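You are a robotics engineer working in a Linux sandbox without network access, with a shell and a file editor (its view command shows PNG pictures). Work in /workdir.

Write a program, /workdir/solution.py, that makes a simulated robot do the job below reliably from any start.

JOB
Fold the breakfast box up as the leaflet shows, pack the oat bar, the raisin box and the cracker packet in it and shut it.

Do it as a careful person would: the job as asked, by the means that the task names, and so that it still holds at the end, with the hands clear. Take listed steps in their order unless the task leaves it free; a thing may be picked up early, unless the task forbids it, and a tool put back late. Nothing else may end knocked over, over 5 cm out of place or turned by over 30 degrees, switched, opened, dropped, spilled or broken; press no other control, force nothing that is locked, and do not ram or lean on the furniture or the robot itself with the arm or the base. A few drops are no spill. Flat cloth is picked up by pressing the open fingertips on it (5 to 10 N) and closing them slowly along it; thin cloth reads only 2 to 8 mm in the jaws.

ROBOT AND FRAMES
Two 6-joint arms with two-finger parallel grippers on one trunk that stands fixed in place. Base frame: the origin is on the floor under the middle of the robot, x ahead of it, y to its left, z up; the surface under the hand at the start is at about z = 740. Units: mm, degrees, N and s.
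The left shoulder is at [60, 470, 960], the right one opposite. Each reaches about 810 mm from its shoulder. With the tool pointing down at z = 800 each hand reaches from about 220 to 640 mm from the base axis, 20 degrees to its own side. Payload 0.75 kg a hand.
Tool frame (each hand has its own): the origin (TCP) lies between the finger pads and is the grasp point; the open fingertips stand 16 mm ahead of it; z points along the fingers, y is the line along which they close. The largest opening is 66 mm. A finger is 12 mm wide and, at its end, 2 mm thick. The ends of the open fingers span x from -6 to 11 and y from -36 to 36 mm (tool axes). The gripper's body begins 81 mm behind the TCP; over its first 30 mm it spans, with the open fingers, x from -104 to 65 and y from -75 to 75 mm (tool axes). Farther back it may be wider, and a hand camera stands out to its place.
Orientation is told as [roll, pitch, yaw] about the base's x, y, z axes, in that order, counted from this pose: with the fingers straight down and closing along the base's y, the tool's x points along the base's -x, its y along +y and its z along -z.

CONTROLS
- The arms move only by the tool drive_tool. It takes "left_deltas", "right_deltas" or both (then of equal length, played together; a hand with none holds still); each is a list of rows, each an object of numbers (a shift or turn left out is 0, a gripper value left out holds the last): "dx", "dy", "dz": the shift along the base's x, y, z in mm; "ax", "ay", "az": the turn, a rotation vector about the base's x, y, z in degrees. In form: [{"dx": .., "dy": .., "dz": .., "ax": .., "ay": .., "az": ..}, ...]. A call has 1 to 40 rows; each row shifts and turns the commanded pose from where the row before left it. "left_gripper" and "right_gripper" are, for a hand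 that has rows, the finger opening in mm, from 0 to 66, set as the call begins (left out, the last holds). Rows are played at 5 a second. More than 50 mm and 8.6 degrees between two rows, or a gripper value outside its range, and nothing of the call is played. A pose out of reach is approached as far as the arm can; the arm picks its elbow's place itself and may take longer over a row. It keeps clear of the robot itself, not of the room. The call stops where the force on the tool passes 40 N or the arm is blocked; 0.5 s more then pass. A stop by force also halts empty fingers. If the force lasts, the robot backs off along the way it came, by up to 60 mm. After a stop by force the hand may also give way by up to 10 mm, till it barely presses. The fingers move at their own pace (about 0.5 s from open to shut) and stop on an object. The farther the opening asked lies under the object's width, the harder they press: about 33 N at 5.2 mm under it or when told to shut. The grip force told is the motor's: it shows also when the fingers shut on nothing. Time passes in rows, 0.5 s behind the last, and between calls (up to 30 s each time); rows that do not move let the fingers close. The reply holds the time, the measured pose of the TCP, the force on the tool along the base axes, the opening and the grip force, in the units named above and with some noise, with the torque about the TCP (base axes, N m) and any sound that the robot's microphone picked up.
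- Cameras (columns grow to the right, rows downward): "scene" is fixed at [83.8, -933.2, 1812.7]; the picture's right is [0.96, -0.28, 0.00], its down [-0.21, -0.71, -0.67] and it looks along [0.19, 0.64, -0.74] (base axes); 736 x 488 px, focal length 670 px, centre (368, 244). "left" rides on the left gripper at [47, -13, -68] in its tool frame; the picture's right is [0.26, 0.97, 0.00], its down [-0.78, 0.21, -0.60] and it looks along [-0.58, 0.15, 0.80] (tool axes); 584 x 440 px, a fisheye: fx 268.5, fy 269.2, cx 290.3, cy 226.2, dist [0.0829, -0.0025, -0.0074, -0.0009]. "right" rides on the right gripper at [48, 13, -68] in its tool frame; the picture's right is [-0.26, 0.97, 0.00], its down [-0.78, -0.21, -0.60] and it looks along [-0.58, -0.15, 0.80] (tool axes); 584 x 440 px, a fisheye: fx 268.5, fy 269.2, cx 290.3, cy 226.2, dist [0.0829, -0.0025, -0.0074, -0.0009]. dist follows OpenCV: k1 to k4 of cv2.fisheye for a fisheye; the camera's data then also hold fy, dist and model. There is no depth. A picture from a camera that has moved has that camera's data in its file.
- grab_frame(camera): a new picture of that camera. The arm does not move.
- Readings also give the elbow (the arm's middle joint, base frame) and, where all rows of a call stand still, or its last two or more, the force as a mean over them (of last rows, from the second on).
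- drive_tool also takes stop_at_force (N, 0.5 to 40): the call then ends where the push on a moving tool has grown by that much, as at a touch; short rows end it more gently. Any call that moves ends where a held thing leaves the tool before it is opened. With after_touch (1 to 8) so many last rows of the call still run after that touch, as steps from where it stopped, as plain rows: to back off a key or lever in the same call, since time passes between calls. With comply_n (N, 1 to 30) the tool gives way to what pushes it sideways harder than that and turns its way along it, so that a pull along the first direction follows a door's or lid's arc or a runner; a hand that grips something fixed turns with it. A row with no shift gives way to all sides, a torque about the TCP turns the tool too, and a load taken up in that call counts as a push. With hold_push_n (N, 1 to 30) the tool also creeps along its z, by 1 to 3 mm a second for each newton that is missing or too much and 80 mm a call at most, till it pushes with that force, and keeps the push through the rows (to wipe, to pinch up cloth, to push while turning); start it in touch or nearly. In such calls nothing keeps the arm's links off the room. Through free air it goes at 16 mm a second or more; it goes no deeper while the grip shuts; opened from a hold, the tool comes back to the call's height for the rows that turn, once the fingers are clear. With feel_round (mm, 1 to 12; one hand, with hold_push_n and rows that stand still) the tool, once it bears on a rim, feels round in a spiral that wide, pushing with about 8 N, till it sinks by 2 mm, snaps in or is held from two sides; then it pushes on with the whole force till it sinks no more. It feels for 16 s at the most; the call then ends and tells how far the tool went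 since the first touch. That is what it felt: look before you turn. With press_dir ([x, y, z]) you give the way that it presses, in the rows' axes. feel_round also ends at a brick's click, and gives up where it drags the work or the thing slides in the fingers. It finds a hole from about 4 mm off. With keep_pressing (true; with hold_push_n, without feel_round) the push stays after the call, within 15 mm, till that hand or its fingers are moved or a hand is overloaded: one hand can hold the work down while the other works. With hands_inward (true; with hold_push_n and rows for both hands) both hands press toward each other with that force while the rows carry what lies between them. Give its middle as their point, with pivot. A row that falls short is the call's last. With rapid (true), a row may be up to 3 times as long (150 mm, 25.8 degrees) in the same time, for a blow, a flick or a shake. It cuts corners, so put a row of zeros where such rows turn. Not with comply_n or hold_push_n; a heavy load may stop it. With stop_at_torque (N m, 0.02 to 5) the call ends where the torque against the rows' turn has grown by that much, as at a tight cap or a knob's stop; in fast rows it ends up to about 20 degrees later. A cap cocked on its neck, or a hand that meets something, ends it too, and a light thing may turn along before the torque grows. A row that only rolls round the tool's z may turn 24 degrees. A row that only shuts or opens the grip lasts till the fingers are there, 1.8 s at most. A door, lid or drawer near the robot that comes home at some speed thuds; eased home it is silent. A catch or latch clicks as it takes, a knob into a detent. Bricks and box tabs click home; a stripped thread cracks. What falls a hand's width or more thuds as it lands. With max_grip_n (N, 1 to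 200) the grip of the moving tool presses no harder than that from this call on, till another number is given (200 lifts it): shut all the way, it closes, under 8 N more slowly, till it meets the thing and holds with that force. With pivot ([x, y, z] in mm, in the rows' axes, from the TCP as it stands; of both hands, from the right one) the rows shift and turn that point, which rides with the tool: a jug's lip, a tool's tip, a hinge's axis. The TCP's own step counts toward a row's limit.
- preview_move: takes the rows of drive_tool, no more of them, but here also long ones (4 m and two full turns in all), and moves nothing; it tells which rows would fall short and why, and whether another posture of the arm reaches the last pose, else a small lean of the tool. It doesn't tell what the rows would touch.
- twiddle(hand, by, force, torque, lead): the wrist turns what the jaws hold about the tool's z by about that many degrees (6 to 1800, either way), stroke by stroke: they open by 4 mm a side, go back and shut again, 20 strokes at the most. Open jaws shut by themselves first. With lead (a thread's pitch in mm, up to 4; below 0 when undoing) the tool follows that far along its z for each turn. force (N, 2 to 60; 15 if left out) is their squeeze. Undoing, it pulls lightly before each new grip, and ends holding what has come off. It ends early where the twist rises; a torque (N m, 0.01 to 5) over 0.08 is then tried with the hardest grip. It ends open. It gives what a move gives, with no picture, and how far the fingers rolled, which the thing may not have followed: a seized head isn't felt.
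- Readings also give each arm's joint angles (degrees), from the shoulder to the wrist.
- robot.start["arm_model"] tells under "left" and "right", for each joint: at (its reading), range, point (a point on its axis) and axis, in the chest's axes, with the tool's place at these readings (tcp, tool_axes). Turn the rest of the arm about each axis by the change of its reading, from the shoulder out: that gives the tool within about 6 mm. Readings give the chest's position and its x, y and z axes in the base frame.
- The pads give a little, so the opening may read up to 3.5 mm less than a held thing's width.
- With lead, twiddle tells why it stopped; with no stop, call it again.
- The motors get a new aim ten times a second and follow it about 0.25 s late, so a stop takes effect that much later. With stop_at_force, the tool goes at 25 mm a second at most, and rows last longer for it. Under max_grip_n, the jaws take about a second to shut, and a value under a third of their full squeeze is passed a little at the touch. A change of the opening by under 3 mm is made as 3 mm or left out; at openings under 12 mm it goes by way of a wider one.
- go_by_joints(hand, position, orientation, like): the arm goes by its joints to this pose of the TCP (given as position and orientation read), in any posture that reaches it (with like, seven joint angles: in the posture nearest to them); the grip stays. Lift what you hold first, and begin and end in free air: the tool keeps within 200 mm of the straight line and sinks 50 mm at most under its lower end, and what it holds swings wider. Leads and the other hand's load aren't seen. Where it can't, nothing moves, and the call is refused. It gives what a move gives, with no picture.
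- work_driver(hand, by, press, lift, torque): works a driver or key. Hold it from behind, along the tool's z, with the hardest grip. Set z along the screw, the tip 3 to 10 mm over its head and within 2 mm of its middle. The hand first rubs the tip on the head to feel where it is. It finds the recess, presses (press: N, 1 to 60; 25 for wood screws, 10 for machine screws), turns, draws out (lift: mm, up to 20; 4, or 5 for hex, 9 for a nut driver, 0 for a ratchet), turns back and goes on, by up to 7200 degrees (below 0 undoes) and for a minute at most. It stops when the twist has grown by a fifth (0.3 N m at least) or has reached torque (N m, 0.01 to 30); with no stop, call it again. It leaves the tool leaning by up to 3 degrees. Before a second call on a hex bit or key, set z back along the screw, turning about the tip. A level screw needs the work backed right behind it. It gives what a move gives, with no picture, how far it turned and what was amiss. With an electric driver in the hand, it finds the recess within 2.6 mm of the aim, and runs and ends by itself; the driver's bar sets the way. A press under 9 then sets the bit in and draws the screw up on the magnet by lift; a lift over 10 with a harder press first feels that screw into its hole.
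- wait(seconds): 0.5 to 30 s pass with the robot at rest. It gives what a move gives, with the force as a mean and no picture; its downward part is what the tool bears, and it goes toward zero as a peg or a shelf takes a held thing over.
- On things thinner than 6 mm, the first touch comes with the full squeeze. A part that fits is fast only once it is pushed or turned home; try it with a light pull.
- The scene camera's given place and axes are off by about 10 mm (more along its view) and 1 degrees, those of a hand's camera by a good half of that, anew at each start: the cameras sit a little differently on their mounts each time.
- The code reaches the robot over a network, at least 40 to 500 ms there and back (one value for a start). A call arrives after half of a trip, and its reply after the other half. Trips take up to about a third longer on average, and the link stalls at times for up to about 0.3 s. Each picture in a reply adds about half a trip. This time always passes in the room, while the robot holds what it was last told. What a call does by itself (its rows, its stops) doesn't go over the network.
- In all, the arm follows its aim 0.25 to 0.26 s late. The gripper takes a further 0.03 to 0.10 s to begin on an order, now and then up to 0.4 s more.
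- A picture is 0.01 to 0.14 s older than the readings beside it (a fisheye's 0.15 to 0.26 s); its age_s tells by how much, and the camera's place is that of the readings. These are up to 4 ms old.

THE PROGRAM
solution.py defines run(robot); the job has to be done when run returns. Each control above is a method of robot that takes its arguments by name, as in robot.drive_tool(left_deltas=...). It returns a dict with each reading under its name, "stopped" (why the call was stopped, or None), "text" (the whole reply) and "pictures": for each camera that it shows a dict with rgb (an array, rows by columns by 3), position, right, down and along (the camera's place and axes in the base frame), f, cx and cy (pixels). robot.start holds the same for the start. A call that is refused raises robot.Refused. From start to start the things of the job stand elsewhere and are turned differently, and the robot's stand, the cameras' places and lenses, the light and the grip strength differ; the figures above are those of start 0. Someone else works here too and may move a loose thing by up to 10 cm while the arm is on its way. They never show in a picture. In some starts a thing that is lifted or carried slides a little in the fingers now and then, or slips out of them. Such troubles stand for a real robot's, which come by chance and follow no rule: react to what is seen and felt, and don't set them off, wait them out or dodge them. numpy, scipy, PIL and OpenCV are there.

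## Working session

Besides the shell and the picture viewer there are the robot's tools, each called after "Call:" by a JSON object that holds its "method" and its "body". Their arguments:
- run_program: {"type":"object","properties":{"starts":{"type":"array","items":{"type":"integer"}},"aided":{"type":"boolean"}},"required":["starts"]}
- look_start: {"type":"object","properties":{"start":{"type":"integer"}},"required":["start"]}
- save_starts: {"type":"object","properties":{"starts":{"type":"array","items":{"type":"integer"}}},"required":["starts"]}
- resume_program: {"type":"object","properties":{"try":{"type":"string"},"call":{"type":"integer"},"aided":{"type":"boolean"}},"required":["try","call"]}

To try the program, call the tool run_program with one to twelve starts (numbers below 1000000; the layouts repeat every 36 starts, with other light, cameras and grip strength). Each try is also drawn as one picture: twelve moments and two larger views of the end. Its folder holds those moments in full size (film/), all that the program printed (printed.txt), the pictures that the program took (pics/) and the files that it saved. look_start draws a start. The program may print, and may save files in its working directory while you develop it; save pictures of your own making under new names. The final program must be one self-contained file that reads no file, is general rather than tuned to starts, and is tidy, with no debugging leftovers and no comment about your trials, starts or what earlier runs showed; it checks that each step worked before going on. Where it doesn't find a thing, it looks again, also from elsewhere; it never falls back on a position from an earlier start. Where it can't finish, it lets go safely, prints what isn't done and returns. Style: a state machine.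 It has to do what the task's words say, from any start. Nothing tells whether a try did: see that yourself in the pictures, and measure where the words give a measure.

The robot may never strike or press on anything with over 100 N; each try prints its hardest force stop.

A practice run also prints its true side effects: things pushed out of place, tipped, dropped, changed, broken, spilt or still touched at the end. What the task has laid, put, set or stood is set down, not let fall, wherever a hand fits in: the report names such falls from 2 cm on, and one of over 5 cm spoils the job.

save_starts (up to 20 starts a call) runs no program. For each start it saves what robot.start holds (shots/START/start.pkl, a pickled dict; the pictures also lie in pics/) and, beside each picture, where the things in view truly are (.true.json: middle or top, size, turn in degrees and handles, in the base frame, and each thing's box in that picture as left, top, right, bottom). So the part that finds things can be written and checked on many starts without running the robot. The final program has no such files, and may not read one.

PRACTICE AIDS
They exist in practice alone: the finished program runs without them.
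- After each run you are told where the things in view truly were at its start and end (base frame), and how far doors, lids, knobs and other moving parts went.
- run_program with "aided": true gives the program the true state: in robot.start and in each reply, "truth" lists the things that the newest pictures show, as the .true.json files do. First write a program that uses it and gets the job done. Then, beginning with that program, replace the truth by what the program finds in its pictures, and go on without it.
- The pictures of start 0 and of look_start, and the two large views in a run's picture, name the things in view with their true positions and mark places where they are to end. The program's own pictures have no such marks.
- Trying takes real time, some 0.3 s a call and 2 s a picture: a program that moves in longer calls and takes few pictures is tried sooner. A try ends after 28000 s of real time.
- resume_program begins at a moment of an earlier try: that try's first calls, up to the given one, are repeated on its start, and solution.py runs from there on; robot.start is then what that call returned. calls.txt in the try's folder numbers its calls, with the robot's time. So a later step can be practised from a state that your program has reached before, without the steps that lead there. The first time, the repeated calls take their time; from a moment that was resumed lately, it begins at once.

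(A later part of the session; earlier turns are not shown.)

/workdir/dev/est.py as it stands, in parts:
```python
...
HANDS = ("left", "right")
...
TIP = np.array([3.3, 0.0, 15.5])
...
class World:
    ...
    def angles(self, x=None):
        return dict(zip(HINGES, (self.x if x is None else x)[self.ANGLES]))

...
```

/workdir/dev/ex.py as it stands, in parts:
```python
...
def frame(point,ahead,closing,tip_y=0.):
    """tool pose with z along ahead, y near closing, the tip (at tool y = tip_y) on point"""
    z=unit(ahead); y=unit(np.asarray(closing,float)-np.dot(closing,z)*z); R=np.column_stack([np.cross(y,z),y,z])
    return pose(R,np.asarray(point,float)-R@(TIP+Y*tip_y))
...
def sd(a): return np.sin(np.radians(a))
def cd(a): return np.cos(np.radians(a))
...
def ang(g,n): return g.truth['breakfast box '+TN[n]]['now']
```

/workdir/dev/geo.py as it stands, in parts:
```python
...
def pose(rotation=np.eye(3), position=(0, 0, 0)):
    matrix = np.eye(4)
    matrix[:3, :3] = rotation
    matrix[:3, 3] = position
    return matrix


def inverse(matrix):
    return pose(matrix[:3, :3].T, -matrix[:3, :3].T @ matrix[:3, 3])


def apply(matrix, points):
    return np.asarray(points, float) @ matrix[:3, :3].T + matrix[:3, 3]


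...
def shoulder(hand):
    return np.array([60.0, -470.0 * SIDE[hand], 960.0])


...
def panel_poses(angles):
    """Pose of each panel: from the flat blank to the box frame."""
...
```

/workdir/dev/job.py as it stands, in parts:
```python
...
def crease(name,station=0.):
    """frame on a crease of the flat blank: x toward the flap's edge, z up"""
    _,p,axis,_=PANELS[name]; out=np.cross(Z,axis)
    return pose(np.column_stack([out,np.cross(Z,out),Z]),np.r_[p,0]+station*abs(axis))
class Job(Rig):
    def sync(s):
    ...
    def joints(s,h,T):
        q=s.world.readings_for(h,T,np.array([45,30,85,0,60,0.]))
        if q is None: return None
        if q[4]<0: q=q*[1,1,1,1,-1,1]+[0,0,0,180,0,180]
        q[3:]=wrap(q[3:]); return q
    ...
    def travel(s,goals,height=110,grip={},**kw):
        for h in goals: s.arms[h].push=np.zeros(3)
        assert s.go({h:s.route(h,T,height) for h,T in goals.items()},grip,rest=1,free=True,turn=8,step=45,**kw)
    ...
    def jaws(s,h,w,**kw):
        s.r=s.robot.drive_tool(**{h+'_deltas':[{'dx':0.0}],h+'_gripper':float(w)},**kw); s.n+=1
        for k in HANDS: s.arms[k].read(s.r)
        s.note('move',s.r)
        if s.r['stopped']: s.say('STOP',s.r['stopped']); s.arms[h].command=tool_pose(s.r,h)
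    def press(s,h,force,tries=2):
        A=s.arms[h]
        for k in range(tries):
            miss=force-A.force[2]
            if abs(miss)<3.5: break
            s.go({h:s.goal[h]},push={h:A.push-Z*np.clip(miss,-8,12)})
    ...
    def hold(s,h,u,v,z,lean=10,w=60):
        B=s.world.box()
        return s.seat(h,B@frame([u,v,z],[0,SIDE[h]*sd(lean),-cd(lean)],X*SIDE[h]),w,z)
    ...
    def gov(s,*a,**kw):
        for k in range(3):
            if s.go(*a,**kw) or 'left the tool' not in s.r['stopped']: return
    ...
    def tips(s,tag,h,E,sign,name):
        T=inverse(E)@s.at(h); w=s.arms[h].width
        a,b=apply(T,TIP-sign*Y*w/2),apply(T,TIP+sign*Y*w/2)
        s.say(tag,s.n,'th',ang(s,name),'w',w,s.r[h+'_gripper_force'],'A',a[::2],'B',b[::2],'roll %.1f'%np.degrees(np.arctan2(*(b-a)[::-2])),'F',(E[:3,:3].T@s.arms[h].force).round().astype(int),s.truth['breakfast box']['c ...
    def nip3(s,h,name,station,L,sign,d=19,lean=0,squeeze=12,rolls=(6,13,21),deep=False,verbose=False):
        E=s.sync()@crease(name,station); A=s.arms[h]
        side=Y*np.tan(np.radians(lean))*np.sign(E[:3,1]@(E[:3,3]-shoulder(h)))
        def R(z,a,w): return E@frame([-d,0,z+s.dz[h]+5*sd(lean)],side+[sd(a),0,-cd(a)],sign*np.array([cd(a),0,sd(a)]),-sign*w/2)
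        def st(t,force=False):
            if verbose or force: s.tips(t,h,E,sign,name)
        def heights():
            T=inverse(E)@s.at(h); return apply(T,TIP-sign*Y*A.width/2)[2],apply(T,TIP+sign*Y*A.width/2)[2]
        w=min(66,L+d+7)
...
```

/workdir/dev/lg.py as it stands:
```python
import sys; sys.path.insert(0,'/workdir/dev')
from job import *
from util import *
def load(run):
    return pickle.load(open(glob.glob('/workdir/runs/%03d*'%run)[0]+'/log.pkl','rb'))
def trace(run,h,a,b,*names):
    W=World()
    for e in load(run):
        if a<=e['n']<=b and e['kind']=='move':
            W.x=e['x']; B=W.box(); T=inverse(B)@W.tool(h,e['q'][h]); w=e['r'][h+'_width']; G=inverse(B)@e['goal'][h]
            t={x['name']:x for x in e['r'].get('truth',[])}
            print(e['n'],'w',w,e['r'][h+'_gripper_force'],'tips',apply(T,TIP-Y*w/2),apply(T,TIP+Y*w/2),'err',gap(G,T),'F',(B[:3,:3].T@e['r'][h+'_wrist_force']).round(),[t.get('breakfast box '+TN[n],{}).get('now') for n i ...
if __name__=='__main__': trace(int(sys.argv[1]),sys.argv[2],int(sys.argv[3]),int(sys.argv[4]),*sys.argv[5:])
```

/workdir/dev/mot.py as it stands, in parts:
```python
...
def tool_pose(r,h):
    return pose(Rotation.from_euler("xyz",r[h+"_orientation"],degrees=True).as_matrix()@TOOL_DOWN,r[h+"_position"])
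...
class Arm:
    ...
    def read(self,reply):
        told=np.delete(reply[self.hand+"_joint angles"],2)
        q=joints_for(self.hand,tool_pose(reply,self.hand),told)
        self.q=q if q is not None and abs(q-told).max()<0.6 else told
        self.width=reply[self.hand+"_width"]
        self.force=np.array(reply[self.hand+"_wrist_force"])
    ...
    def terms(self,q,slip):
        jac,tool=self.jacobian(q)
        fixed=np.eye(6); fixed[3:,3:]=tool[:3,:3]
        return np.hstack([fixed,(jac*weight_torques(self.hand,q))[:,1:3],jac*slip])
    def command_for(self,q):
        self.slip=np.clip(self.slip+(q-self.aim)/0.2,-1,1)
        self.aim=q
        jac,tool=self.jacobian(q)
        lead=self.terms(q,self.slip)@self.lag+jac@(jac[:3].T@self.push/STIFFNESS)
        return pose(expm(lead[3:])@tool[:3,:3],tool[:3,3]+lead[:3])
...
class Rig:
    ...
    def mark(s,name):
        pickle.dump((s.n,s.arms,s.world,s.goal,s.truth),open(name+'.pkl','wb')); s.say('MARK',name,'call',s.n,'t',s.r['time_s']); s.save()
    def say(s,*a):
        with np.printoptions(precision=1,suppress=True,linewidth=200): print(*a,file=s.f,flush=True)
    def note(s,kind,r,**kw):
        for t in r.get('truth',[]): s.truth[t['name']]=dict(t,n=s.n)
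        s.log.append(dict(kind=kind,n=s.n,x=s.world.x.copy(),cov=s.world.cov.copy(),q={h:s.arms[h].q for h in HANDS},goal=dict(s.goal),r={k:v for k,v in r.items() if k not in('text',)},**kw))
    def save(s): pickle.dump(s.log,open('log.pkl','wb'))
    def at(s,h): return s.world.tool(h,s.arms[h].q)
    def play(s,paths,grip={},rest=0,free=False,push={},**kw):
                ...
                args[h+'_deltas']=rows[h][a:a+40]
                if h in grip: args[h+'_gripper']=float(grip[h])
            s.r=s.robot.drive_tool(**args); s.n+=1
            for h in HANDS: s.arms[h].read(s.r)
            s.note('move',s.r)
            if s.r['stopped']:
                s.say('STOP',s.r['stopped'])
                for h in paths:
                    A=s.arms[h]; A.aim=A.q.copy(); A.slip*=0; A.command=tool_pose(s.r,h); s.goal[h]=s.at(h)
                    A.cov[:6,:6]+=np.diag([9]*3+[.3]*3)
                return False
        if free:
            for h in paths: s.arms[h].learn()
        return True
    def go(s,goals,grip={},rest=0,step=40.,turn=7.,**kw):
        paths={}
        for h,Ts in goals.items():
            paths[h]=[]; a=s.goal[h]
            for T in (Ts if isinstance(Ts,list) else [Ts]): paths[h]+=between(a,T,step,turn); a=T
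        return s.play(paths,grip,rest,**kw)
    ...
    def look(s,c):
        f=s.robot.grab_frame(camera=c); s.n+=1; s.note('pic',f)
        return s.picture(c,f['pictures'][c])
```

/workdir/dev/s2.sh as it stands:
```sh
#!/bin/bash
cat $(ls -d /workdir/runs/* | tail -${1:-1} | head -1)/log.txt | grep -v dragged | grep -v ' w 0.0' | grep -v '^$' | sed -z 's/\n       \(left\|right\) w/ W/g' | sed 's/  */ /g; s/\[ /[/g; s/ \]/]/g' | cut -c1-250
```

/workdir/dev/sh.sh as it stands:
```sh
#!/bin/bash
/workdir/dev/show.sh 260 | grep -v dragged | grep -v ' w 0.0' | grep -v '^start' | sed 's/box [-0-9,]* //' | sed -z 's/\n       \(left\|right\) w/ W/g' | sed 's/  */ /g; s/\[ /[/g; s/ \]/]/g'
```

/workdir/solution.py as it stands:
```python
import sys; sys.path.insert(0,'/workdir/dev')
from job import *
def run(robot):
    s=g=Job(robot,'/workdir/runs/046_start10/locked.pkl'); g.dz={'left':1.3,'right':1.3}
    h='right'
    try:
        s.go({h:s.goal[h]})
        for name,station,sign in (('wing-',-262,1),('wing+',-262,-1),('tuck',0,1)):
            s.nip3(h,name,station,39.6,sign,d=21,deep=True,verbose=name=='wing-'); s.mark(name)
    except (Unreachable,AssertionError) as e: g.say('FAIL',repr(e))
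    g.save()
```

```bash
cd /workdir; python3 - <<'E'
import sys; sys.path.insert(0,'dev')
from lg import *
L=load(50)
for e in L:
    if 200<=e['n']<=214:
        r=e['r']; print(e['n'],e['kind'],r.get('time_s'),r.get('right_position'),r.get('right_orientation'),r.get('right_wrist_force'),r.get('right_width'),e['goal']['right'][:3,3],r.get('stopped'))
E
grep -n '' runs/050_start10/calls.txt | sed -n '18,26p' | cut -c1-400
```

```text
200 move 374.3 [286.4, -301.1, 767.2] [35.6, 2.5, 87.7] [-14.0, -6.4, 24.4] 37.8 [ 292.8 -303.1  768.1] None
201 move 375.4 [291.2, -300.8, 768.2] [43.5, 2.7, 88.0] [-14.0, -6.4, 21.7] 37.4 [ 296.1 -303.1  768.9] None
202 move 376.9 [292.9, -299.8, 768.0] [43.7, 2.6, 87.9] [-14.4, -6.1, 26.6] 35.7 [ 298.7 -303.2  766.5] None
203 move 378.2 [292.2, -299.3, 769.5] [45.1, 2.9, 88.0] [1.9, 0.9, -1.7] 36.8 [ 302.1 -303.2  763.5] stopped in row 1 (right hand): the force on the tool passed its limit at 40 N (the readings are from after the stop); the commanded pose is now the measured one
204 move 379.8 [308.5, -304.2, 788.1] [40.6, 2.4, 88.1] [-1.7, 0.0, -5.0] 12.8 [ 305.  -303.3  760.8] None
205 move 381.2 [313.5, -303.4, 789.7] [39.9, 2.5, 87.9] [-4.8, -1.5, -0.9] 0.0 [ 307.6 -303.4  758.5] None
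206 move 382.7 [315.0, -299.8, 801.4] [39.3, 1.7, 87.7] [7.6, 3.2, -4.7] 16.1 [ 304.7 -303.3  761.2] None
207 move 383.7 [311.4, -299.4, 809.9] [39.2, 1.4, 87.2] [7.5, 3.2, -6.1] 28.1 [ 300.2 -303.2  768.2] None
208 move 384.9 [299.9, -297.9, 818.6] [27.7, 0.9, 87.1] [7.6, 3.7, -3.7] 43.9 [ 288.9 -303.   775.7] None
209 move 386.6 [292.6, -299.7, 860.3] [12.6, 0.4, 86.7] [7.8, 3.7, -2.1] 43.9 [ 283.1 -302.9  817. ] None
210 pic None None None None None [ 283.1 -302.9  817. ] None
211 move 390.1 [498.1, -297.3, 825.3] [3.7, 0.2, 88.9] [1.3, -0.4, 3.4] 66.0 [ 489.3 -302.3  781.3] None
212 move 391.3 [497.7, -294.9, 786.5] [3.8, -0.5, 88.4] [2.1, 1.4, 3.2] 66.0 [ 489.3 -302.3  767.3] None
213 move 392.4 [489.9, -298.4, 764.2] [5.8, 0.5, 88.5] [2.5, 0.4, 2.6] 66.0 [ 489.3 -302.3  760.3] None
214 move 393.6 [488.3, -298.4, 763.2] [-0.8, 0.2, 88.4] [10.0, 3.4, -4.9] 66.0 [ 487.6 -302.3  760.4] None
18:18 31.0 s drive_tool
19:19 32.0 s drive_tool
20:20 33.2 s drive_tool
21:21 34.3 s drive_tool
22:22 35.5 s drive_tool
23:23 38.4 s drive_tool
24:24 39.4 s drive_tool
25:25 43.6 s drive_tool
26:26 45.0 s drive_tool
```

```bash
cd /workdir; python3 - <<'E'
p='dev/mot.py'; t=open(p).read()
t=t.replace("""A.slip*=0; A.command=tool_pose(s.r,h); s.goal[h]=s.at(h)""","""s.resync(h); s.goal[h]=s.at(h)""")
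t=t.replace("""    def go(s,goals""","""    def resync(s,h):
        A=s.arms[h]; p=A.push; A.aim=A.q.copy(); A.slip*=0; A.push=-A.force; A.command=A.command_for(A.q); A.push=p
    def go(s,goals""")
t=t.replace("goal=dict(s.goal),","goal=dict(s.goal),cmd={h:s.arms[h].command for h in HANDS},slip={h:s.arms[h].slip.copy() for h in HANDS},")
t=t.replace("lead=self.terms(q,self.slip)@self.lag","lead=self.terms(q,self.slip*(np.array([0,0,0,1,1,1]) if self.__dict__.get('steady') else 1))@self.lag")
open(p,'w').write(t)
p='dev/job.py'; t=open(p).read()
t=t.replace("s.arms[h].command=tool_pose(s.r,h)","s.resync(h)")
a=t.index("    def nip3")
t=t[:a]+'''    def nip3(s,h,name,station,L,sign,d=19,lean=0,squeeze=12,rolls=(6,13,21),deep=False,verbose=False,F=24):
        E=s.sync()@crease(name,station); A=s.arms[h]
        side=Y*np.tan(np.radians(lean))*np.sign(E[:3,1]@(E[:3,3]-shoulder(h)))
        def R(z,a,w): return E@frame([-d,0,z+s.dz[h]+5*sd(lean)],side+[sd(a),0,-cd(a)],sign*np.array([cd(a),0,sd(a)]),-sign*w/2)
        def st(t,force=False):
            if verbose or force: s.tips(t,h,E,sign,name)
        def heights():
            T=inverse(E)@s.at(h); return apply(T,TIP-sign*Y*A.width/2)[2],apply(T,TIP+sign*Y*A.width/2)[2]
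        def down(f=F): return {h:A.push-Z*np.clip(f-A.force[2],-25,10)}
        w=min(66,L+d+7)
        s.travel({h:R(28,-6,w)},grip={h:w})
        s.go({h:R(14,-6,w)},rest=1,step=15,free=True); A.steady=True
        s.go({h:R(7,-6,w)},step=5,push={h:-19*Z}); zb=heights()[1]; st('B')
        s.go({h:R(3,1,w)},push=down(20)); za=heights()[0]; st('A')
        tilt=-np.degrees((za-zb)/(w-6))
        s.go({h:[R(3,tilt,w-2),R(3,tilt,w-5)]},push=down(),grip={h:w-4}); st('level')
        a,b=heights(); miss=(b-a)-(zb-za)
        if abs(miss)>0.3 or abs(A.force[2]-F)>3: tilt-=np.degrees(miss/A.width); s.go({h:R(3,tilt,w-6)},push=down()); st('again')
        s.jaws(h,L-2,max_grip_n=squeeze); s.say('za %.1f zb %.1f tilt %.1f'%(za,zb,tilt)); st('squeeze',1); w=A.width
        for a in rolls: s.gov({h:R(3,a,A.width-1)},turn=4,push=down()); st('roll',a==rolls[-1])
        s.gov({h:R(3,a,w+4)},grip={h:min(66,w+6)},push=down(12))
        if deep:
            s.gov({h:R(3,0,w+4)},push={h:A.push-12*Z}); st('back',1)
            s.jaws(h,38,max_grip_n=14); st('squeeze',1); w=A.width
            for a,x in ((12,2),(24,7),(34,13),(42,18)): s.gov({h:R(3,a,max(39,min(A.width,w-x)))},turn=6,push=down()); st('roll',1)
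            for w in (30,21,13,0):
                s.gov({h:R(3,42,max(w+2,8))},grip={h:w},max_grip_n=200,push=down()); st('w%d'%w,1)
            A.steady=False
            s.gov({h:R(3,42,16)},grip={h:16},push={h:-3*Z}); st('w16')
            s.gov({h:R(6,42,28)},grip={h:28},push={h:0*Z}); st('w28')
            s.gov({h:R(10,30,44)},grip={h:44}); st('w44')
        A.steady=False
        s.go({h:R(55,15,A.width)},push={h:0*Z}); s.look(h); s.st('after',name,hands=[])
'''
open(p,'w').write(t)
E
sed -i "s/('tuck',0,1)/('tuck',0,-1)/" solution.py
```

```text
(no output)
```

Call:
{"method": "resume_program", "body": {"try": "runs/046_start10", "call": 183, "aided": true}}

```text
start 10: the program ran to its end; ended at 466 s after 78 calls; force stops 1, the hardest at 54 N; side effects: none; picture: runs/051_start10/film.png
truly, at the start (base frame, mm): breakfast box middle [335.0, -22.0, 741.0], turned 175.0 degrees; oat bar middle [253.0, 392.0, 750.0], turned -6.0 degrees; breakfast box inside top [335.0, -24.0, 743.0], turned 175.0 degrees; raisin box middle [420.0, 389.0, 749.0], turned 81.0 degrees; cracker packet middle [583.0, 158.0, 750.0], turned 11.0 degrees; breakfast box right side middle [215.0, -12.0, 741.0], turned to 0.0 degrees (shut 90.0, open 0.0); breakfast box back wall middle [324.0, -148.0, 741.0], turned to -0.0 degrees (shut 90.0, open 0.0); breakfast box front wall middle [346.0, 103.0, 741.0], turned to -0.0 degrees (shut 90.0, open 0.0); breakfast box right back ear middle [204.0, -136.0, 741.0], turned to 0.0 degrees (shut 90.0, open 0.0); breakfast box right front ear middle [226.0, 115.0, 741.0], turned to -0.0 degrees (shut 90.0, open 0.0); breakfast box wall top middle [348.0, 130.0, 741.0], turned to -0.0 degrees (shut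 90.0, open 0.0); breakfast box left side middle [455.0, -33.0, 741.0], turned to 0.0 degrees (shut 90.0, open 0.0); breakfast box inner wall middle [351.0, 157.0, 741.0], turned to 0.0 degrees (shut 90.0, open 0.0); breakfast box left back ear middle [444.0, -158.0, 741.0], turned to 0.0 degrees (shut 90.0, open 0.0); breakfast box left front ear middle [466.0, 94.0, 741.0], turned to -0.0 degrees (shut 90.0, open 0.0); breakfast box lid middle [313.0, -268.0, 741.0], turned to 0.0 degrees (shut 90.0, open 0.0)
truly, at the end (base frame, mm): breakfast box middle [379.0, -20.0, 742.0], turned 177.0 degrees; oat bar middle [253.0, 392.0, 750.0], turned -6.0 degrees; breakfast box inside top [379.0, -22.0, 743.0], turned 177.0 degrees; raisin box middle [420.0, 389.0, 749.0], turned 81.0 degrees; cracker packet middle [583.0, 158.0, 750.0], turned 11.0 degrees; breakfast box lid flap middle [362.0, -382.0, 742.0], turned to 0.8 degrees (shut 90.0, open 0.0); breakfast box lid middle [367.0, -266.0, 741.0], turned to 0.0 degrees (shut 90.0, open 0.0); breakfast box left lid wing middle [477.0, -275.0, 748.0], turned to 20.0 degrees (shut 90.0, open 0.0); breakfast box right lid wing middle [256.0, -264.0, 742.0], turned to 0.5 degrees (shut 90.0, open 0.0); breakfast box back wall middle [373.0, -146.0, 742.0], turned to -0.0 degrees (shut 90.0, open 0.0); breakfast box left back ear middle [444.0, -128.0, 766.0], turned to 77.0 degrees (shut 90.0, open 0.0); breakfast box wall top middle [384.0, 78.0, 790.0], turned to 79.8 degrees (shut 90.0, open 0.0); breakfast box front wall middle [384.0, 81.0, 766.0], turned to 89.5 degrees (shut 90.0, open 0.0); breakfast box inner wall middle [384.0, 74.0, 767.0], turned to 99.2 degrees (shut 90.0, open 0.0); breakfast box right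 side middle [283.0, -16.0, 766.0], turned to 90.2 degrees (shut 90.0, open 0.0); breakfast box left side middle [475.0, -25.0, 766.0], turned to 89.9 degrees (shut 90.0, open 0.0)
truly, parts that move: breakfast box right side turns from 90 (shut) to 0 (open) degrees: 0 at the start, 0 to 90.3 on the way, 90.2 at the end; breakfast box back wall turns from 90 (shut) to 0 (open) degrees: -0 at the start, -0.3 to -0 on the way, -0 at the end; breakfast box front wall turns from 90 (shut) to 0 (open) degrees: -0 at the start, -0 to 89.5 on the way, 89.5 at the end; breakfast box right back ear turns from 90 (shut) to 0 (open) degrees: 0 at the start, 0 to 76.1 on the way, 76.1 at the end; breakfast box right front ear turns from 90 (shut) to 0 (open) degrees: -0 at the start, -0 to 89.6 on the way, 89.6 at the end; breakfast box wall top turns from 90 (shut) to 0 (open) degrees: -0 at the start, -0 to 79.8 on the way, 79.8 at the end; breakfast box left side turns from 90 (shut) to 0 (open) degrees: 0 at the start, 0 to 90 on the way, 89.9 at the end; breakfast box inner wall turns from 90 (shut) to 0 (open) degrees: 0 at the start, 0 to 99.3 on the way, 99.2 at the end
```

```bash
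cd /workdir; dev/s2.sh
```

```text
B 187 th 0.1 w 65.7 0.0 A [-19.1 7.4] B [46.2 0.8] roll -5.7 F [-1 -2 12] [376.0, -46.0]
A 188 th 0.1 w 65.7 0.0 A [-17.2 3.2] B [48.5 4.3] roll 1.0 F [3 3 18] [376.0, -46.0]
level 189 th 0.4 w 60.4 0.0 A [-17. 3.1] B [43.4 1.1] roll -1.8 F [3 0 32] [376.0, -46.0]
again 190 th 0.4 w 60.4 0.0 A [-16.9 3.2] B [43.4 1.1] roll -2.0 F [4 0 25] [376.0, -46.0]
za 3.2 zb 0.8 tilt -2.7
squeeze 191 th 0.1 w 59.1 13.0 A [-17. 3.3] B [42.1 0.8] roll -2.4 F [4 2 25] [376.0, -46.0]
roll 192 th 12.9 w 58.5 11.3 A [-17. 3.3] B [41.1 9.5] roll 6.1 F [5 3 18] [376.0, -46.0]
roll 193 th 0.2 w 38.2 0.6 A [-13. 3.5] B [24.3 11.9] roll 12.8 F [-3 -1 13] [374.0, -47.0]
roll 194 th 0.3 w 34.0 0.0 A [-13.2 3.4] B [18.5 15.8] roll 21.3 F [10 5 35] [374.0, -47.0]
STOP stopped in row 1 (right hand): the force on the tool passed its limit at 54 N (the readings are from after the stop); the commanded pose is now the measured one
back 196 th 0.4 w 36.4 1.2 A [-10.6 3.2] B [25.8 3.5] roll 0.4 F [-6 -2 20] [375.0, -47.0]
squeeze 197 th 0.2 w 36.4 1.0 A [-10.5 3.2] B [25.9 3.4] roll 0.3 F [-7 -1 20] [375.0, -47.0]
roll 198 th 0.3 w 35.9 0.1 A [-10.8 3.3] B [24.3 11.2] roll 12.8 F [9 3 30] [375.0, -47.0]
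roll 199 th 0.3 w 34.9 0.1 A [-11. 3.5] B [20.6 18.2] roll 25.0 F [9 4 23] [375.0, -47.0]
roll 200 th 0.3 w 33.8 0.1 A [-11.1 3.6] B [16.6 22.9] roll 34.8 F [10 4 26] [375.0, -47.0]
roll 201 th 0.3 w 33.8 0.0 A [-11.4 4.] B [13.5 26.8] roll 42.5 F [11 5 24] [375.0, -47.0]
w30 202 th 0.3 w 25.3 0.0 A [-11. 3.8] B [7.6 21.] roll 42.6 F [12 6 23] [375.0, -47.0]
w21 203 th 0.3 w 16.6 0.0 A [-10.7 3.8] B [1.4 15.1] roll 42.9 F [10 4 25] [375.0, -47.0]
w13 204 th 0.3 w 8.4 0.1 A [-10.5 3.8] B [-4.4 9.6] roll 43.0 F [11 4 21] [375.0, -47.0]
w16 206 th 0.3 w 15.3 0.0 A [-15.9 4.3] B [-4.7 14.7] roll 42.7 F [-2 -1 -2] [379.0, -45.0]
w28 207 th 0.4 w 28.3 0.0 A [-21. 7.6] B [-0.1 26.6] roll 42.4 F [-7 -2 -5] [382.0, -43.0]
w44 208 th 0.4 w 44.2 0.0 A [-22.6 11.4] B [15.6 33.7] roll 30.3 F [-6 -2 -6] [383.0, -43.0]
after 210 box 383,-43,-1 wing- 0.4
MARK wing- call 210 t 384.8
za 2.9 zb -0.0 tilt -2.8
squeeze 216 th 0.6 w 58.9 11.1 A [-21.4 2.8] B [37.4 0.1] roll -2.7 F [1 0 24] [383.0, -43.0]
roll 219 th 35.8 w 55.8 12.4 A [-21.5 3.] B [30.6 22.8] roll 20.8 F [6 1 25] [383.0, -43.0]
back 221 th 13.0 w 63.3 0.1 A [-23.6 2.9] B [39.7 3.] roll 0.0 F [0 0 20] [381.0, -43.0]
squeeze 222 th 12.9 w 58.0 12.1 A [-23.4 2.7] B [34.6 2.] roll -0.7 F [-1 -2 22] [381.0, -43.0]
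roll 223 th 31.6 w 56.1 12.1 A [-23.4 2.8] B [31.6 14.] roll 11.6 F [6 3 27] [381.0, -43.0]
roll 224 th 42.9 w 44.2 9.8 A [-17.9 3.9] B [22.5 21.9] roll 24.0 F [7 2 11] [379.0, -43.0]
roll 225 th 20.1 w 36.3 0.0 A [-15.2 3.9] B [15. 24.] roll 33.6 F [6 1 6] [377.0, -42.0]
roll 226 th 20.0 w 33.9 0.1 A [-16.9 3.9] B [8.8 26.1] roll 40.8 F [8 0 18] [376.0, -42.0]
w30 227 th 20.0 w 25.5 0.1 A [-17.1 3.9] B [2.2 20.6] roll 40.9 F [9 1 23] [376.0, -42.0]
w21 228 th 20.0 w 16.9 0.1 A [-17.2 4.] B [-4.4 15.] roll 40.9 F [9 2 23] [376.0, -42.0]
w13 229 th 20.0 w 8.2 0.0 A [-17.2 3.8] B [-10.9 9.2] roll 40.7 F [9 2 22] [376.0, -42.0]
after 235 box 375,-42,-3 wing+ 20.0
MARK wing+ call 235 t 430.7
za 2.8 zb 0.1 tilt -3.0
squeeze 242 th -0.3 w 39.1 4.1 A [-0.8 4.2] B [38.3 2.5] roll -2.4 F [8 -7 21] [376.0, -39.0]
roll 245 th 0.2 w 33.8 0.1 A [-8.7 3.2] B [22.8 15.5] roll 21.2 F [10 -5 26] [379.0, -32.0]
back 247 th 0.4 w 42.9 0.0 A [-12.5 2.4] B [30.4 2.9] roll 0.7 F [5 2 25] [377.0, -27.0]
squeeze 248 th 0.2 w 36.9 0.1 A [-12.4 2.7] B [24.5 2.9] roll 0.3 F [4 1 23] [377.0, -27.0]
roll 249 th 0.2 w 36.4 0.1 A [-12.9 3.] B [22.7 10.4] roll 11.7 F [4 -1 21] [377.0, -27.0]
roll 250 th 0.2 w 35.1 0.1 A [-13.5 3.3] B [18.8 17.2] roll 23.4 F [5 -2 25] [377.0, -27.0]
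roll 251 th 0.2 w 34.2 0.1 A [-13.3 3.6] B [15.3 22.2] roll 33.1 F [7 -3 24] [377.0, -27.0]
roll 252 th 0.2 w 33.1 0.2 A [-13.8 3.7] B [11.1 25.5] roll 41.1 F [7 -3 27] [377.0, -27.0]
w30 253 th 0.2 w 26.2 0.0 A [-13.3 3.7] B [6.4 21.] roll 41.2 F [7 -3 23] [377.0, -27.0]
w21 254 th 0.2 w 17.1 0.1 A [-13. 3.5] B [-0.2 14.8] roll 41.4 F [7 -4 23] [377.0, -28.0]
w13 255 th 0.2 w 8.5 0.0 A [-12.5 3.6] B [-6.2 9.3] roll 41.6 F [8 -3 25] [377.0, -28.0]
after 261 box 379,-20,-3 tuck 0.8
MARK tuck call 261 t 465.8
```

```bash
cd /workdir; cat >> dev/job.py <<'E'
    def nip4(s,h,name,station,L,sign,lean=0,squeeze=17,drift=7,verbose=False):
        E=s.sync()@crease(name,station); A=s.arms[h]; a0=s.world.angles()[name]
        def edge(a): return np.array([L*cd(a)+1.5*sd(a),L*sd(a)-1.5-1.5*cd(a)])
        d=min(26,66-6-edge(a0)[0]); w=min(66,d+edge(a0)[0]+9); tilt=-2.5 if a0<8 else -1
        side=Y*np.tan(np.radians(lean))*np.sign(E[:3,1]@(E[:3,3]-shoulder(h)))
        def R(z,a,w,x=0): return E@frame([-d-x,0,z+s.dz[h]+5*sd(lean)],side+[sd(a),0,-cd(a)],sign*np.array([cd(a),0,sd(a)]),-sign*w/2)
        def st(t,force=False):
            if verbose or force: s.tips(t,h,E,sign,name)
        s.travel({h:R(25+edge(a0)[1],tilt,w)},grip={h:w})
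        s.go({h:R(10,tilt,w)},rest=1,step=10,free=True)
        s.go({h:R(3,tilt,w)},step=5,push={h:-8*Z})
        s.go({h:[R(3,tilt,w-2),R(3,tilt,w-5)]},push={h:-15*Z},grip={h:w-4})
        s.press(h,21)
        s.jaws(h,L-4,max_grip_n=squeeze); st('squeeze d=%d'%d,1)
        w0=A.width; t=max(edge(a0)[1],0)+2; top=24 if a0<8 else 42
        def width(l):
            x=(t+d*sd(l))/L
            return max(L-2,w0-(L*cd(a0)+d)+L*np.sqrt(1-x*x)+d*cd(l) if x<0.8 else 0)
        for part in np.array_split(np.linspace(tilt,top,int(top/4.5)+1)[1:],1 if a0<8 else 2):
            s.gov({h:[R(3,l,width(l)-1,drift*(l+5)/47) for l in part]}); st('roll',1)
        if a0>=8:
            for w in (27,19):
                s.gov({h:R(3,top,w+3,drift)},grip={h:w}); st('w%d'%w,1)
        w=A.width
        s.gov({h:R(5,top,w+6,drift)},grip={h:min(66,w+8)},push={h:0*Z})
        s.gov({h:R(9,top-12,w+20,drift)},grip={h:min(66,w+24)})
        s.go({h:R(55,10,A.width,drift)}); s.look(h); s.st('after',name,hands=[])
E
cat > solution.py <<'E'
import sys; sys.path.insert(0,'/workdir/dev')
from job import *
def run(robot):
    s=g=Job(robot,'/workdir/runs/046_start10/locked.pkl'); g.dz={'left':1.3,'right':1.3}
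    h='right'
    try:
        s.go({h:s.goal[h]})
        for name,station,sign in (('wing-',-262,1),('wing+',-262,-1),('tuck',0,-1)):
            for k in range(5):
                s.nip4(h,name,station,39.6,sign)
                if ang(s,name)>45: break
            s.mark(name)
    except (Unreachable,AssertionError) as e: g.say('FAIL',repr(e))
    g.save()
E
```

```text
(no output)
```

Call:
{"method": "resume_program", "body": {"try": "runs/046_start10", "call": 183, "aided": true}}

```text
start 10: the program ran to its end; ended at 570 s after 128 calls; force stops 1, the hardest at 40 N; side effects: none; picture: runs/052_start10/film.png
truly, at the start (base frame, mm): breakfast box middle [335.0, -22.0, 741.0], turned 175.0 degrees; oat bar middle [253.0, 392.0, 750.0], turned -6.0 degrees; breakfast box inside top [335.0, -24.0, 743.0], turned 175.0 degrees; raisin box middle [420.0, 389.0, 749.0], turned 81.0 degrees; cracker packet middle [583.0, 158.0, 750.0], turned 11.0 degrees; breakfast box right side middle [215.0, -12.0, 741.0], turned to 0.0 degrees (shut 90.0, open 0.0); breakfast box back wall middle [324.0, -148.0, 741.0], turned to -0.0 degrees (shut 90.0, open 0.0); breakfast box front wall middle [346.0, 103.0, 741.0], turned to -0.0 degrees (shut 90.0, open 0.0); breakfast box right back ear middle [204.0, -136.0, 741.0], turned to 0.0 degrees (shut 90.0, open 0.0); breakfast box right front ear middle [226.0, 115.0, 741.0], turned to -0.0 degrees (shut 90.0, open 0.0); breakfast box wall top middle [348.0, 130.0, 741.0], turned to -0.0 degrees (shut 90.0, open 0.0); breakfast box left side middle [455.0, -33.0, 741.0], turned to 0.0 degrees (shut 90.0, open 0.0); breakfast box inner wall middle [351.0, 157.0, 741.0], turned to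 0.0 degrees (shut 90.0, open 0.0); breakfast box left back ear middle [444.0, -158.0, 741.0], turned to 0.0 degrees (shut 90.0, open 0.0); breakfast box left front ear middle [466.0, 94.0, 741.0], turned to -0.0 degrees (shut 90.0, open 0.0); breakfast box lid middle [313.0, -268.0, 741.0], turned to 0.0 degrees (shut 90.0, open 0.0)
truly, at the end (base frame, mm): breakfast box middle [415.0, 48.0, 742.0], turned 179.0 degrees; oat bar middle [253.0, 392.0, 750.0], turned -6.0 degrees; breakfast box inside top [415.0, 46.0, 743.0], turned 179.0 degrees; raisin box middle [420.0, 389.0, 749.0], turned 81.0 degrees; cracker packet middle [583.0, 158.0, 750.0], turned 11.0 degrees; breakfast box lid flap middle [409.0, -304.0, 759.0], turned to 63.1 degrees (shut 90.0, open 0.0); breakfast box lid middle [411.0, -198.0, 741.0], turned to 0.0 degrees (shut 90.0, open 0.0); breakfast box left lid wing middle [508.0, -203.0, 760.0], turned to 73.8 degrees (shut 90.0, open 0.0); breakfast box right lid wing middle [311.0, -200.0, 759.0], turned to 64.7 degrees (shut 90.0, open 0.0); breakfast box back wall middle [413.0, -78.0, 742.0], turned to -0.0 degrees (shut 90.0, open 0.0); breakfast box wall top middle [417.0, 146.0, 790.0], turned to 79.8 degrees (shut 90.0, open 0.0); breakfast box front wall middle [417.0, 150.0, 766.0], turned to 89.5 degrees (shut 90.0, open 0.0); breakfast box inner wall middle [417.0, 142.0, 767.0], turned to 99.2 degrees (shut 90.0, open 0.0); breakfast box left back ear middle [483.0, -58.0, 766.0], turned to 77.1 degrees (shut 90.0, open 0.0); breakfast box right back ear middle [343.0, -56.0, 765.0], turned to 76.2 degrees (shut 90.0, open 0.0); breakfast box right side middle [319.0, 49.0, 766.0], turned to 90.1 degrees (shut 90.0, open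 0.0)
truly, parts that move: breakfast box right side turns from 90 (shut) to 0 (open) degrees: 0 at the start, 0 to 90.3 on the way, 90.1 at the end; breakfast box back wall turns from 90 (shut) to 0 (open) degrees: -0 at the start, -0.4 to -0 on the way, -0 at the end; breakfast box front wall turns from 90 (shut) to 0 (open) degrees: -0 at the start, -0 to 89.5 on the way, 89.5 at the end; breakfast box right back ear turns from 90 (shut) to 0 (open) degrees: 0 at the start, 0 to 76.2 on the way, 76.2 at the end; breakfast box right front ear turns from 90 (shut) to 0 (open) degrees: -0 at the start, -0 to 89.6 on the way, 89.6 at the end; breakfast box wall top turns from 90 (shut) to 0 (open) degrees: -0 at the start, -0 to 79.8 on the way, 79.8 at the end; breakfast box left side turns from 90 (shut) to 0 (open) degrees: 0 at the start, 0 to 90 on the way, 89.9 at the end; breakfast box inner wall turns from 90 (shut) to 0 (open) degrees: 0 at the start, 0 to 99.3 on the way, 99.2 at the end
```

```bash
cd /workdir; dev/s2.sh
```

```text
squeeze d=20 189 th 0.1 w 59.2 16.6 A [-17.6 3.3] B [41.6 1.] roll -2.2 F [6 4 23] [376.0, -46.0]
roll 190 th 14.3 w 36.8 0.0 A [-11.7 3.8] B [21.7 19.1] roll 24.6 F [7 2 11] [377.0, -45.0]
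after 194 box 382,-43,0 wing- 14.3
squeeze d=21 199 th 14.8 w 60.1 16.4 A [-18.8 3.] B [41.3 2.7] roll -0.3 F [5 4 21] [382.0, -43.0]
roll 200 th 52.5 w 52.5 10.6 A [-17.7 3.6] B [30.3 24.9] roll 23.9 F [10 5 23] [382.0, -43.0]
roll 201 th 46.5 w 37.0 5.3 A [-18.5 4.2] B [8.6 29.4] roll 42.8 F [11 4 15] [397.0, -38.0]
w27 202 th 47.5 w 36.4 15.8 A [-19.3 4.4] B [7. 29.6] roll 43.9 F [17 7 29] [397.0, -38.0]
STOP stopped in row 1 (right hand): the force on the tool passed its limit at 40 N (the readings are from after the stop); the commanded pose is now the measured one
w19 203 th 48.0 w 36.1 14.9 A [-19.4 4.9] B [6.3 30.1] roll 44.4 F [-1 -1 5] [398.0, -38.0]
after 207 box 402,-35,-358 wing- 22.6
squeeze d=22 212 th 23.2 w 58.3 14.6 A [-19.9 3.] B [38.4 2.6] roll -0.4 F [4 1 20] [401.0, -35.0]
roll 213 th 62.5 w 48.1 10.1 A [-17.8 3.6] B [26.1 23.2] roll 24.1 F [12 6 23] [401.0, -35.0]
roll 214 th 63.8 w 33.6 15.5 A [-21.5 5.3] B [3.2 28.1] roll 42.7 F [12 3 18] [419.0, -29.0]
w27 215 th 64.7 w 33.4 15.8 A [-21.8 5.2] B [2.4 28.2] roll 43.6 F [16 6 28] [419.0, -29.0]
w19 216 th 64.5 w 33.4 16.0 A [-25.9 5.] B [-1.7 28.] roll 43.4 F [17 5 31] [424.0, -28.0]
after 220 box 427,-27,-356 wing- 33.5
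squeeze d=26 225 th 54.0 w 39.0 7.6 A [-15.3 3.1] B [23.6 2.5] roll -0.9 F [1 1 15] [427.0, -27.0]
roll 226 th 85.8 w 33.4 0.0 A [-19.8 3.5] B [10.7 17.2] roll 24.1 F [14 5 22] [431.0, -25.0]
roll 227 th 100.1 w 32.9 0.1 A [-24.8 3.8] B [-0.6 26.1] roll 42.8 F [15 5 19] [434.0, -23.0]
w27 228 th 114.3 w 24.9 0.1 A [-26.3 4.1] B [-8. 21.] roll 42.8 F [14 4 18] [435.0, -23.0]
w19 229 th 124.5 w 17.1 0.0 A [-25.3 3.9] B [-12.8 15.6] roll 42.9 F [12 4 19] [435.0, -23.0]
after 233 box 445,-17,-352 wing- 65.3
MARK wing- call 233 t 429.9
squeeze d=20 240 th 0.8 w 57.1 16.0 A [-20.2 2.8] B [36.8 0.2] roll -2.6 F [11 4 23] [445.0, -17.0]
roll 241 th 14.1 w 36.1 0.0 A [-22.2 3.4] B [11.1 17.4] roll 22.7 F [4 1 26] [437.0, -18.0]
after 245 box 434,-18,-355 wing+ 14.1
squeeze d=21 251 th 18.0 w 41.4 12.6 A [-12.5 2.7] B [28.9 2.] roll -0.9 F [9 1 18] [432.0, -17.0]
roll 252 th 44.0 w 38.2 6.5 A [-25.7 3.5] B [9.6 18.1] roll 22.3 F [14 4 16] [423.0, -20.0]
roll 253 th 64.5 w 36.4 3.1 A [-27.6 4.1] B [-0.3 28.1] roll 41.3 F [10 2 16] [422.0, -20.0]
w27 254 th 63.3 w 33.8 14.9 A [-26.9 5.1] B [-1.8 27.8] roll 42.1 F [9 2 22] [421.0, -20.0]
w19 255 th 63.7 w 33.8 14.4 A [-26.7 5.] B [-1.8 27.8] roll 42.5 F [6 -2 32] [421.0, -20.0]
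after 259 box 418,-20,-357 wing+ 33.3
squeeze d=26 266 th 61.8 w 40.6 11.7 A [-25.9 2.5] B [14.6 0.5] roll -2.8 F [-3 -1 32] [419.0, -20.0]
roll 267 th 95.2 w 34.4 0.1 A [-31.1 3.4] B [0.7 16.5] roll 22.4 F [11 4 22] [416.0, -20.0]
roll 268 th 110.9 w 32.1 0.0 A [-31.6 3.9] B [-7.3 24.9] roll 40.9 F [4 0 31] [416.0, -20.0]
w27 269 th 124.0 w 23.6 0.1 A [-31.6 3.6] B [-13.9 19.2] roll 41.3 F [3 0 32] [416.0, -20.0]
w19 270 th 139.1 w 16.8 0.0 A [-31.4 3.5] B [-18.8 14.6] roll 41.3 F [5 0 31] [416.0, -20.0]
after 274 box 407,-15,-2 wing+ 74.0
MARK wing+ call 274 t 501.4
squeeze d=20 279 th 0.7 w 60.1 15.0 A [-15.7 2.6] B [44.4 -0.1] roll -2.6 F [4 -6 21] [408.0, -17.0]
roll 280 th 15.3 w 37.4 0.1 A [-11.8 3.4] B [22.4 18.7] roll 24.0 F [4 -4 13] [408.0, -16.0]
after 284 box 410,-7,-2 tuck 15.3
squeeze d=21 290 th 15.4 w 60.0 15.8 A [-19.2 2.9] B [40.8 1.8] roll -1.1 F [2 -2 23] [410.0, -8.0]
roll 291 th 46.9 w 46.0 5.8 A [-13.7 3.4] B [28.5 21.6] roll 23.2 F [6 -5 21] [410.0, -2.0]
roll 292 th 59.7 w 37.0 6.2 A [-10. 4.1] B [17.2 29.2] roll 42.7 F [10 -8 22] [411.0, 3.0]
w27 293 th 58.2 w 35.2 17.3 A [-19.5 4.7] B [6.5 28.4] roll 42.5 F [10 -8 28] [411.0, 15.0]
w19 294 th 58.6 w 35.1 16.8 A [-19.5 4.6] B [6.2 28.5] roll 42.9 F [12 -11 35] [411.0, 15.0]
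after 298 box 412,21,-1 tuck 29.9
squeeze d=24 303 th 31.6 w 52.6 14.0 A [-17.5 2.7] B [35.1 1.9] roll -0.9 F [5 -6 22] [412.0, 21.0]
roll 304 th 69.5 w 39.9 9.0 A [-14.6 3.4] B [22. 19.4] roll 23.5 F [10 -10 24] [412.0, 23.0]
roll 305 th 97.5 w 32.2 0.1 A [-16.2 3.9] B [7.5 25.6] roll 42.5 F [13 -9 22] [412.0, 23.0]
w27 306 th 110.8 w 23.6 0.1 A [-16.4 3.9] B [1. 19.9] roll 42.7 F [12 -10 22] [413.0, 24.0]
w19 307 th 120.8 w 16.1 0.0 A [-16.5 3.9] B [-4.7 14.9] roll 42.7 F [11 -8 20] [413.0, 25.0]
after 311 box 415,48,-1 tuck 63.1
MARK tuck call 311 t 569.2
```

```bash
cd /workdir; cat >> dev/job.py <<'E'
    def on(s,name,point,**angles):
        return s.world.box()@panel_poses({**s.world.angles(),**angles})[name]@pose(position=point)
    def lift_lid(s):
        h,o='right','left'; B=s.sync(); N=('back','lid','tuck'); t0=s.world.angles()['tuck']
        def P(back,t,r=16): return s.on('tuck',[0,-343.2-r,1.5],back=back,lid=0,tuck=t)@frame([0,0,0],Y,-Z)
        s.travel({o:s.hold(o,0,62,60,20),h:P(0,t0+10,60)},grip={h:44,o:50})
        s.go({o:s.hold(o,0,62,12,20),h:P(0,t0+10,30)},rest=1,step=15,free=True)
        s.go({o:s.hold(o,0,62,3,20),h:P(0,t0+10)},push={o:-12*Z},step=6); s.st('hold',*N)
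        s.jaws(h,0,max_grip_n=200); s.st('pinch',*N,hands=[h])
        s.gov({h:[P(a,t0+10-a/5) for a in np.linspace(5,50,10)]}); s.st('lifted',*N,hands=[h])
        s.gov({h:P(35,t0+3)}); s.jaws(h,50); s.go({h:P(35,t0+3,70)}); s.look('scene'); s.st('free',*N,hands=[h])
    def LP(s,back,lid,r=168,lean=None):
        """right tool with its tips on the lid's outer face, r from the lid's crease"""
        p=s.on('lid',[0,-149.7-r,-2],back=back,lid=lid)[:3,3]; B=s.world.box()[:3,:3]
        a=np.interp(back+lid,[35,90,165],[55,35,0]) if lean is None else lean
        return frame(p,B@[0,sd(a),-cd(a)],B@X)
    def raise_lid(s):
        h,o='right','left'; B=s.sync(); N=('back','lid','tuck','wing-','wing+','bear+'); a0=s.world.angles()['back']
        s.go({h:[s.LP(a0+15,0,265,30),s.LP(a0-8,0,235)]},grip={h:40},free=True,rest=1)
        s.go({h:[s.LP(a0-8,0)]+[s.LP(a,0) for a in np.linspace(a0,88,9)]}); s.look('scene'); s.st('up',*N,hands=[h]); s.mark('up')
        for l in (15,30):
            s.go({h:[s.LP(90,l-7),s.LP(90,l)]}); s.st('lid%d'%l,*N,hands=[h])
E
cat > solution.py <<'E'
import sys; sys.path.insert(0,'/workdir/dev')
from job import *
def run(robot):
    s=g=Job(robot,'/workdir/runs/052_start10/tuck.pkl'); g.dz={'left':1.3,'right':1.3}
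    h,o='right','left'; N=('back','lid','tuck','wing-','wing+','side+')
    try:
        s.go({h:s.goal[h]}); s.look('scene')
        s.lift_lid(); s.mark('lifted')
        s.raise_lid(); s.mark('lid30')
        s.go({o:[s.hold(o,0,75,65,25),s.hold(o,0,125,65,35),s.hold(o,0,112,15,35)]},push={o:0*Z}); s.look('scene'); s.st('stop',*N)
        for l in (40,50,60,70,78):
            s.go({h:[s.LP(90,l-5),s.LP(90,l)]}); s.st('lid%d'%l,*N,hands=[h])
        s.look('scene'); s.mark('lid78')
    except (Unreachable,AssertionError) as e: g.say('FAIL',repr(e))
    g.save()
E
```

```text
(no output)
```

Call:
{"method": "resume_program", "body": {"try": "runs/052_start10", "call": 311, "aided": true}}

```text
start 10: the program ran to its end; ended at 571 s after 2 calls; force stops 1, the hardest at 40 N; side effects: none; picture: runs/053_start10/film.png
truly, at the start (base frame, mm): breakfast box middle [335.0, -22.0, 741.0], turned 175.0 degrees; oat bar middle [253.0, 392.0, 750.0], turned -6.0 degrees; breakfast box inside top [335.0, -24.0, 743.0], turned 175.0 degrees; raisin box middle [420.0, 389.0, 749.0], turned 81.0 degrees; cracker packet middle [583.0, 158.0, 750.0], turned 11.0 degrees; breakfast box right side middle [215.0, -12.0, 741.0], turned to 0.0 degrees (shut 90.0, open 0.0); breakfast box back wall middle [324.0, -148.0, 741.0], turned to -0.0 degrees (shut 90.0, open 0.0); breakfast box front wall middle [346.0, 103.0, 741.0], turned to -0.0 degrees (shut 90.0, open 0.0); breakfast box right back ear middle [204.0, -136.0, 741.0], turned to 0.0 degrees (shut 90.0, open 0.0); breakfast box right front ear middle [226.0, 115.0, 741.0], turned to -0.0 degrees (shut 90.0, open 0.0); breakfast box wall top middle [348.0, 130.0, 741.0], turned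 to -0.0 degrees (shut 90.0, open 0.0); breakfast box left side middle [455.0, -33.0, 741.0], turned to 0.0 degrees (shut 90.0, open 0.0); breakfast box inner wall middle [351.0, 157.0, 741.0], turned to 0.0 degrees (shut 90.0, open 0.0); breakfast box left back ear middle [444.0, -158.0, 741.0], turned to 0.0 degrees (shut 90.0, open 0.0); breakfast box left front ear middle [466.0, 94.0, 741.0], turned to -0.0 degrees (shut 90.0, open 0.0); breakfast box lid middle [313.0, -268.0, 741.0], turned to 0.0 degrees (shut 90.0, open 0.0)
truly, at the end (base frame, mm): breakfast box middle [415.0, 48.0, 742.0], turned 179.0 degrees; oat bar middle [253.0, 392.0, 750.0], turned -6.0 degrees; breakfast box inside top [415.0, 46.0, 743.0], turned 179.0 degrees; raisin box middle [420.0, 389.0, 749.0], turned 81.0 degrees; cracker packet middle [583.0, 158.0, 750.0], turned 11.0 degrees; breakfast box lid flap middle [409.0, -304.0, 759.0], turned to 63.1 degrees (shut 90.0, open 0.0); breakfast box lid middle [411.0, -198.0, 741.0], turned to 0.0 degrees (shut 90.0, open 0.0); breakfast box left lid wing middle [508.0, -203.0, 760.0], turned to 73.8 degrees (shut 90.0, open 0.0); breakfast box right lid wing middle [311.0, -200.0, 759.0], turned to 64.7 degrees (shut 90.0, open 0.0); breakfast box back wall middle [413.0, -78.0, 742.0], turned to -0.0 degrees (shut 90.0, open 0.0); breakfast box wall top middle [417.0, 146.0, 790.0], turned to 79.8 degrees (shut 90.0, open 0.0); breakfast box front wall middle [417.0, 150.0, 766.0], turned to 89.5 degrees (shut 90.0, open 0.0); breakfast box inner wall middle [417.0, 142.0, 767.0], turned to 99.2 degrees (shut 90.0, open 0.0); breakfast box left back ear middle [483.0, -58.0, 766.0], turned to 77.1 degrees (shut 90.0, open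 0.0); breakfast box right back ear middle [343.0, -56.0, 765.0], turned to 76.2 degrees (shut 90.0, open 0.0); breakfast box right side middle [319.0, 49.0, 766.0], turned to 90.1 degrees (shut 90.0, open 0.0)
truly, parts that move: breakfast box right side turns from 90 (shut) to 0 (open) degrees: 0 at the start, 0 to 90.3 on the way, 90.1 at the end; breakfast box back wall turns from 90 (shut) to 0 (open) degrees: -0 at the start, -0.4 to -0 on the way, -0 at the end; breakfast box front wall turns from 90 (shut) to 0 (open) degrees: -0 at the start, -0 to 89.5 on the way, 89.5 at the end; breakfast box right back ear turns from 90 (shut) to 0 (open) degrees: 0 at the start, 0 to 76.2 on the way, 76.2 at the end; breakfast box right front ear turns from 90 (shut) to 0 (open) degrees: -0 at the start, -0 to -0 on the way, -0 at the end; breakfast box wall top turns from 90 (shut) to 0 (open) degrees: -0 at the start, -0 to 79.8 on the way, 79.8 at the end; breakfast box left side turns from 90 (shut) to 0 (open) degrees: 0 at the start, 0 to 90 on the way, 89.9 at the end; breakfast box inner wall turns from 90 (shut) to 0 (open) degrees: 0 at the start, 0 to 99.3 on the way, 99.2 at the end
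```

```bash
cd /workdir; dev/s2.sh
```

```text
FAIL Unreachable(('right', array([[1. , -0. , 0. , 405.8],
 [-0. , -1. , 0.3, -317.],
 [-0. , -0.3, -1. , 850.],
 [0. , 0. , 0. , 1.]]), array([15.9, 14.6, 115.7, 22.6, 47.3, -175.9])))
```

```bash
cd /workdir; sed -i 's/tuck=t)@frame(\[0,0,0\],Y,-Z)/tuck=t)@frame([0,0,0],Y,Z)/' dev/job.py; python3 - <<'E'
import sys; sys.path.insert(0,'dev')
from job import *
s=Job.__new__(Job); s.n,s.arms,s.world,s.goal,s.truth=pickle.load(open('runs/052_start10/tuck.pkl','rb')); s.dz={'left':1.3,'right':1.3}; s.sync()
np.set_printoptions(precision=0,suppress=True)
for b,l in ((12,0),(40,0),(88,0),(90,30),(90,60),(90,85)):
    T=s.LP(b,l); print(b,l,T[:3,3],s.joints('right',T),s.joints('right',T@pose(rot(Z,180))))
for a in (5,50):
    T=s.on('tuck',[0,-343.2-16,1.5],back=a,lid=0,tuck=73-a/5)@frame([0,0,0],Y,Z); print(s.joints('right',T))
print(s.joints('left',s.hold('left',0,62,3,20)))
E
```

```text
12 0 [ 410. -280.  789.] [  5.  35. 119.  78.  57.  34.] [   5.   35.  119.   78.   57. -146.]
40 0 [ 410. -236.  884.] [ 13.  19. 118.  71.  56.  56.] [  13.   19.  118.   71.   56. -124.]
88 0 [413. -76. 968.] [ 39.  21.  86.  34.  54. 116.] [ 39.  21.  86.  34.  54. -64.]
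90 30 [415.  19. 950.] [ 50.  43.  47.  14.  74. 141.] [ 50.  43.  47.  14.  74. -39.]
90 60 [416.  85. 892.] None None
90 85 [416. 110. 823.] None None
[ 20.  24. 114.  20.  40.   8.]
[ 45.  31.  67. -16.  98.  49.]
[ 38.  41.  91.  25.  42. 109.]
```

```bash
cd /workdir; sed -i 's/a=np.interp(back+lid,\[35,90,165\],\[55,35,0\])/a=np.interp(back+lid,[35,90,165],[55,38,35])/' dev/job.py
```

```text
(no output)
```

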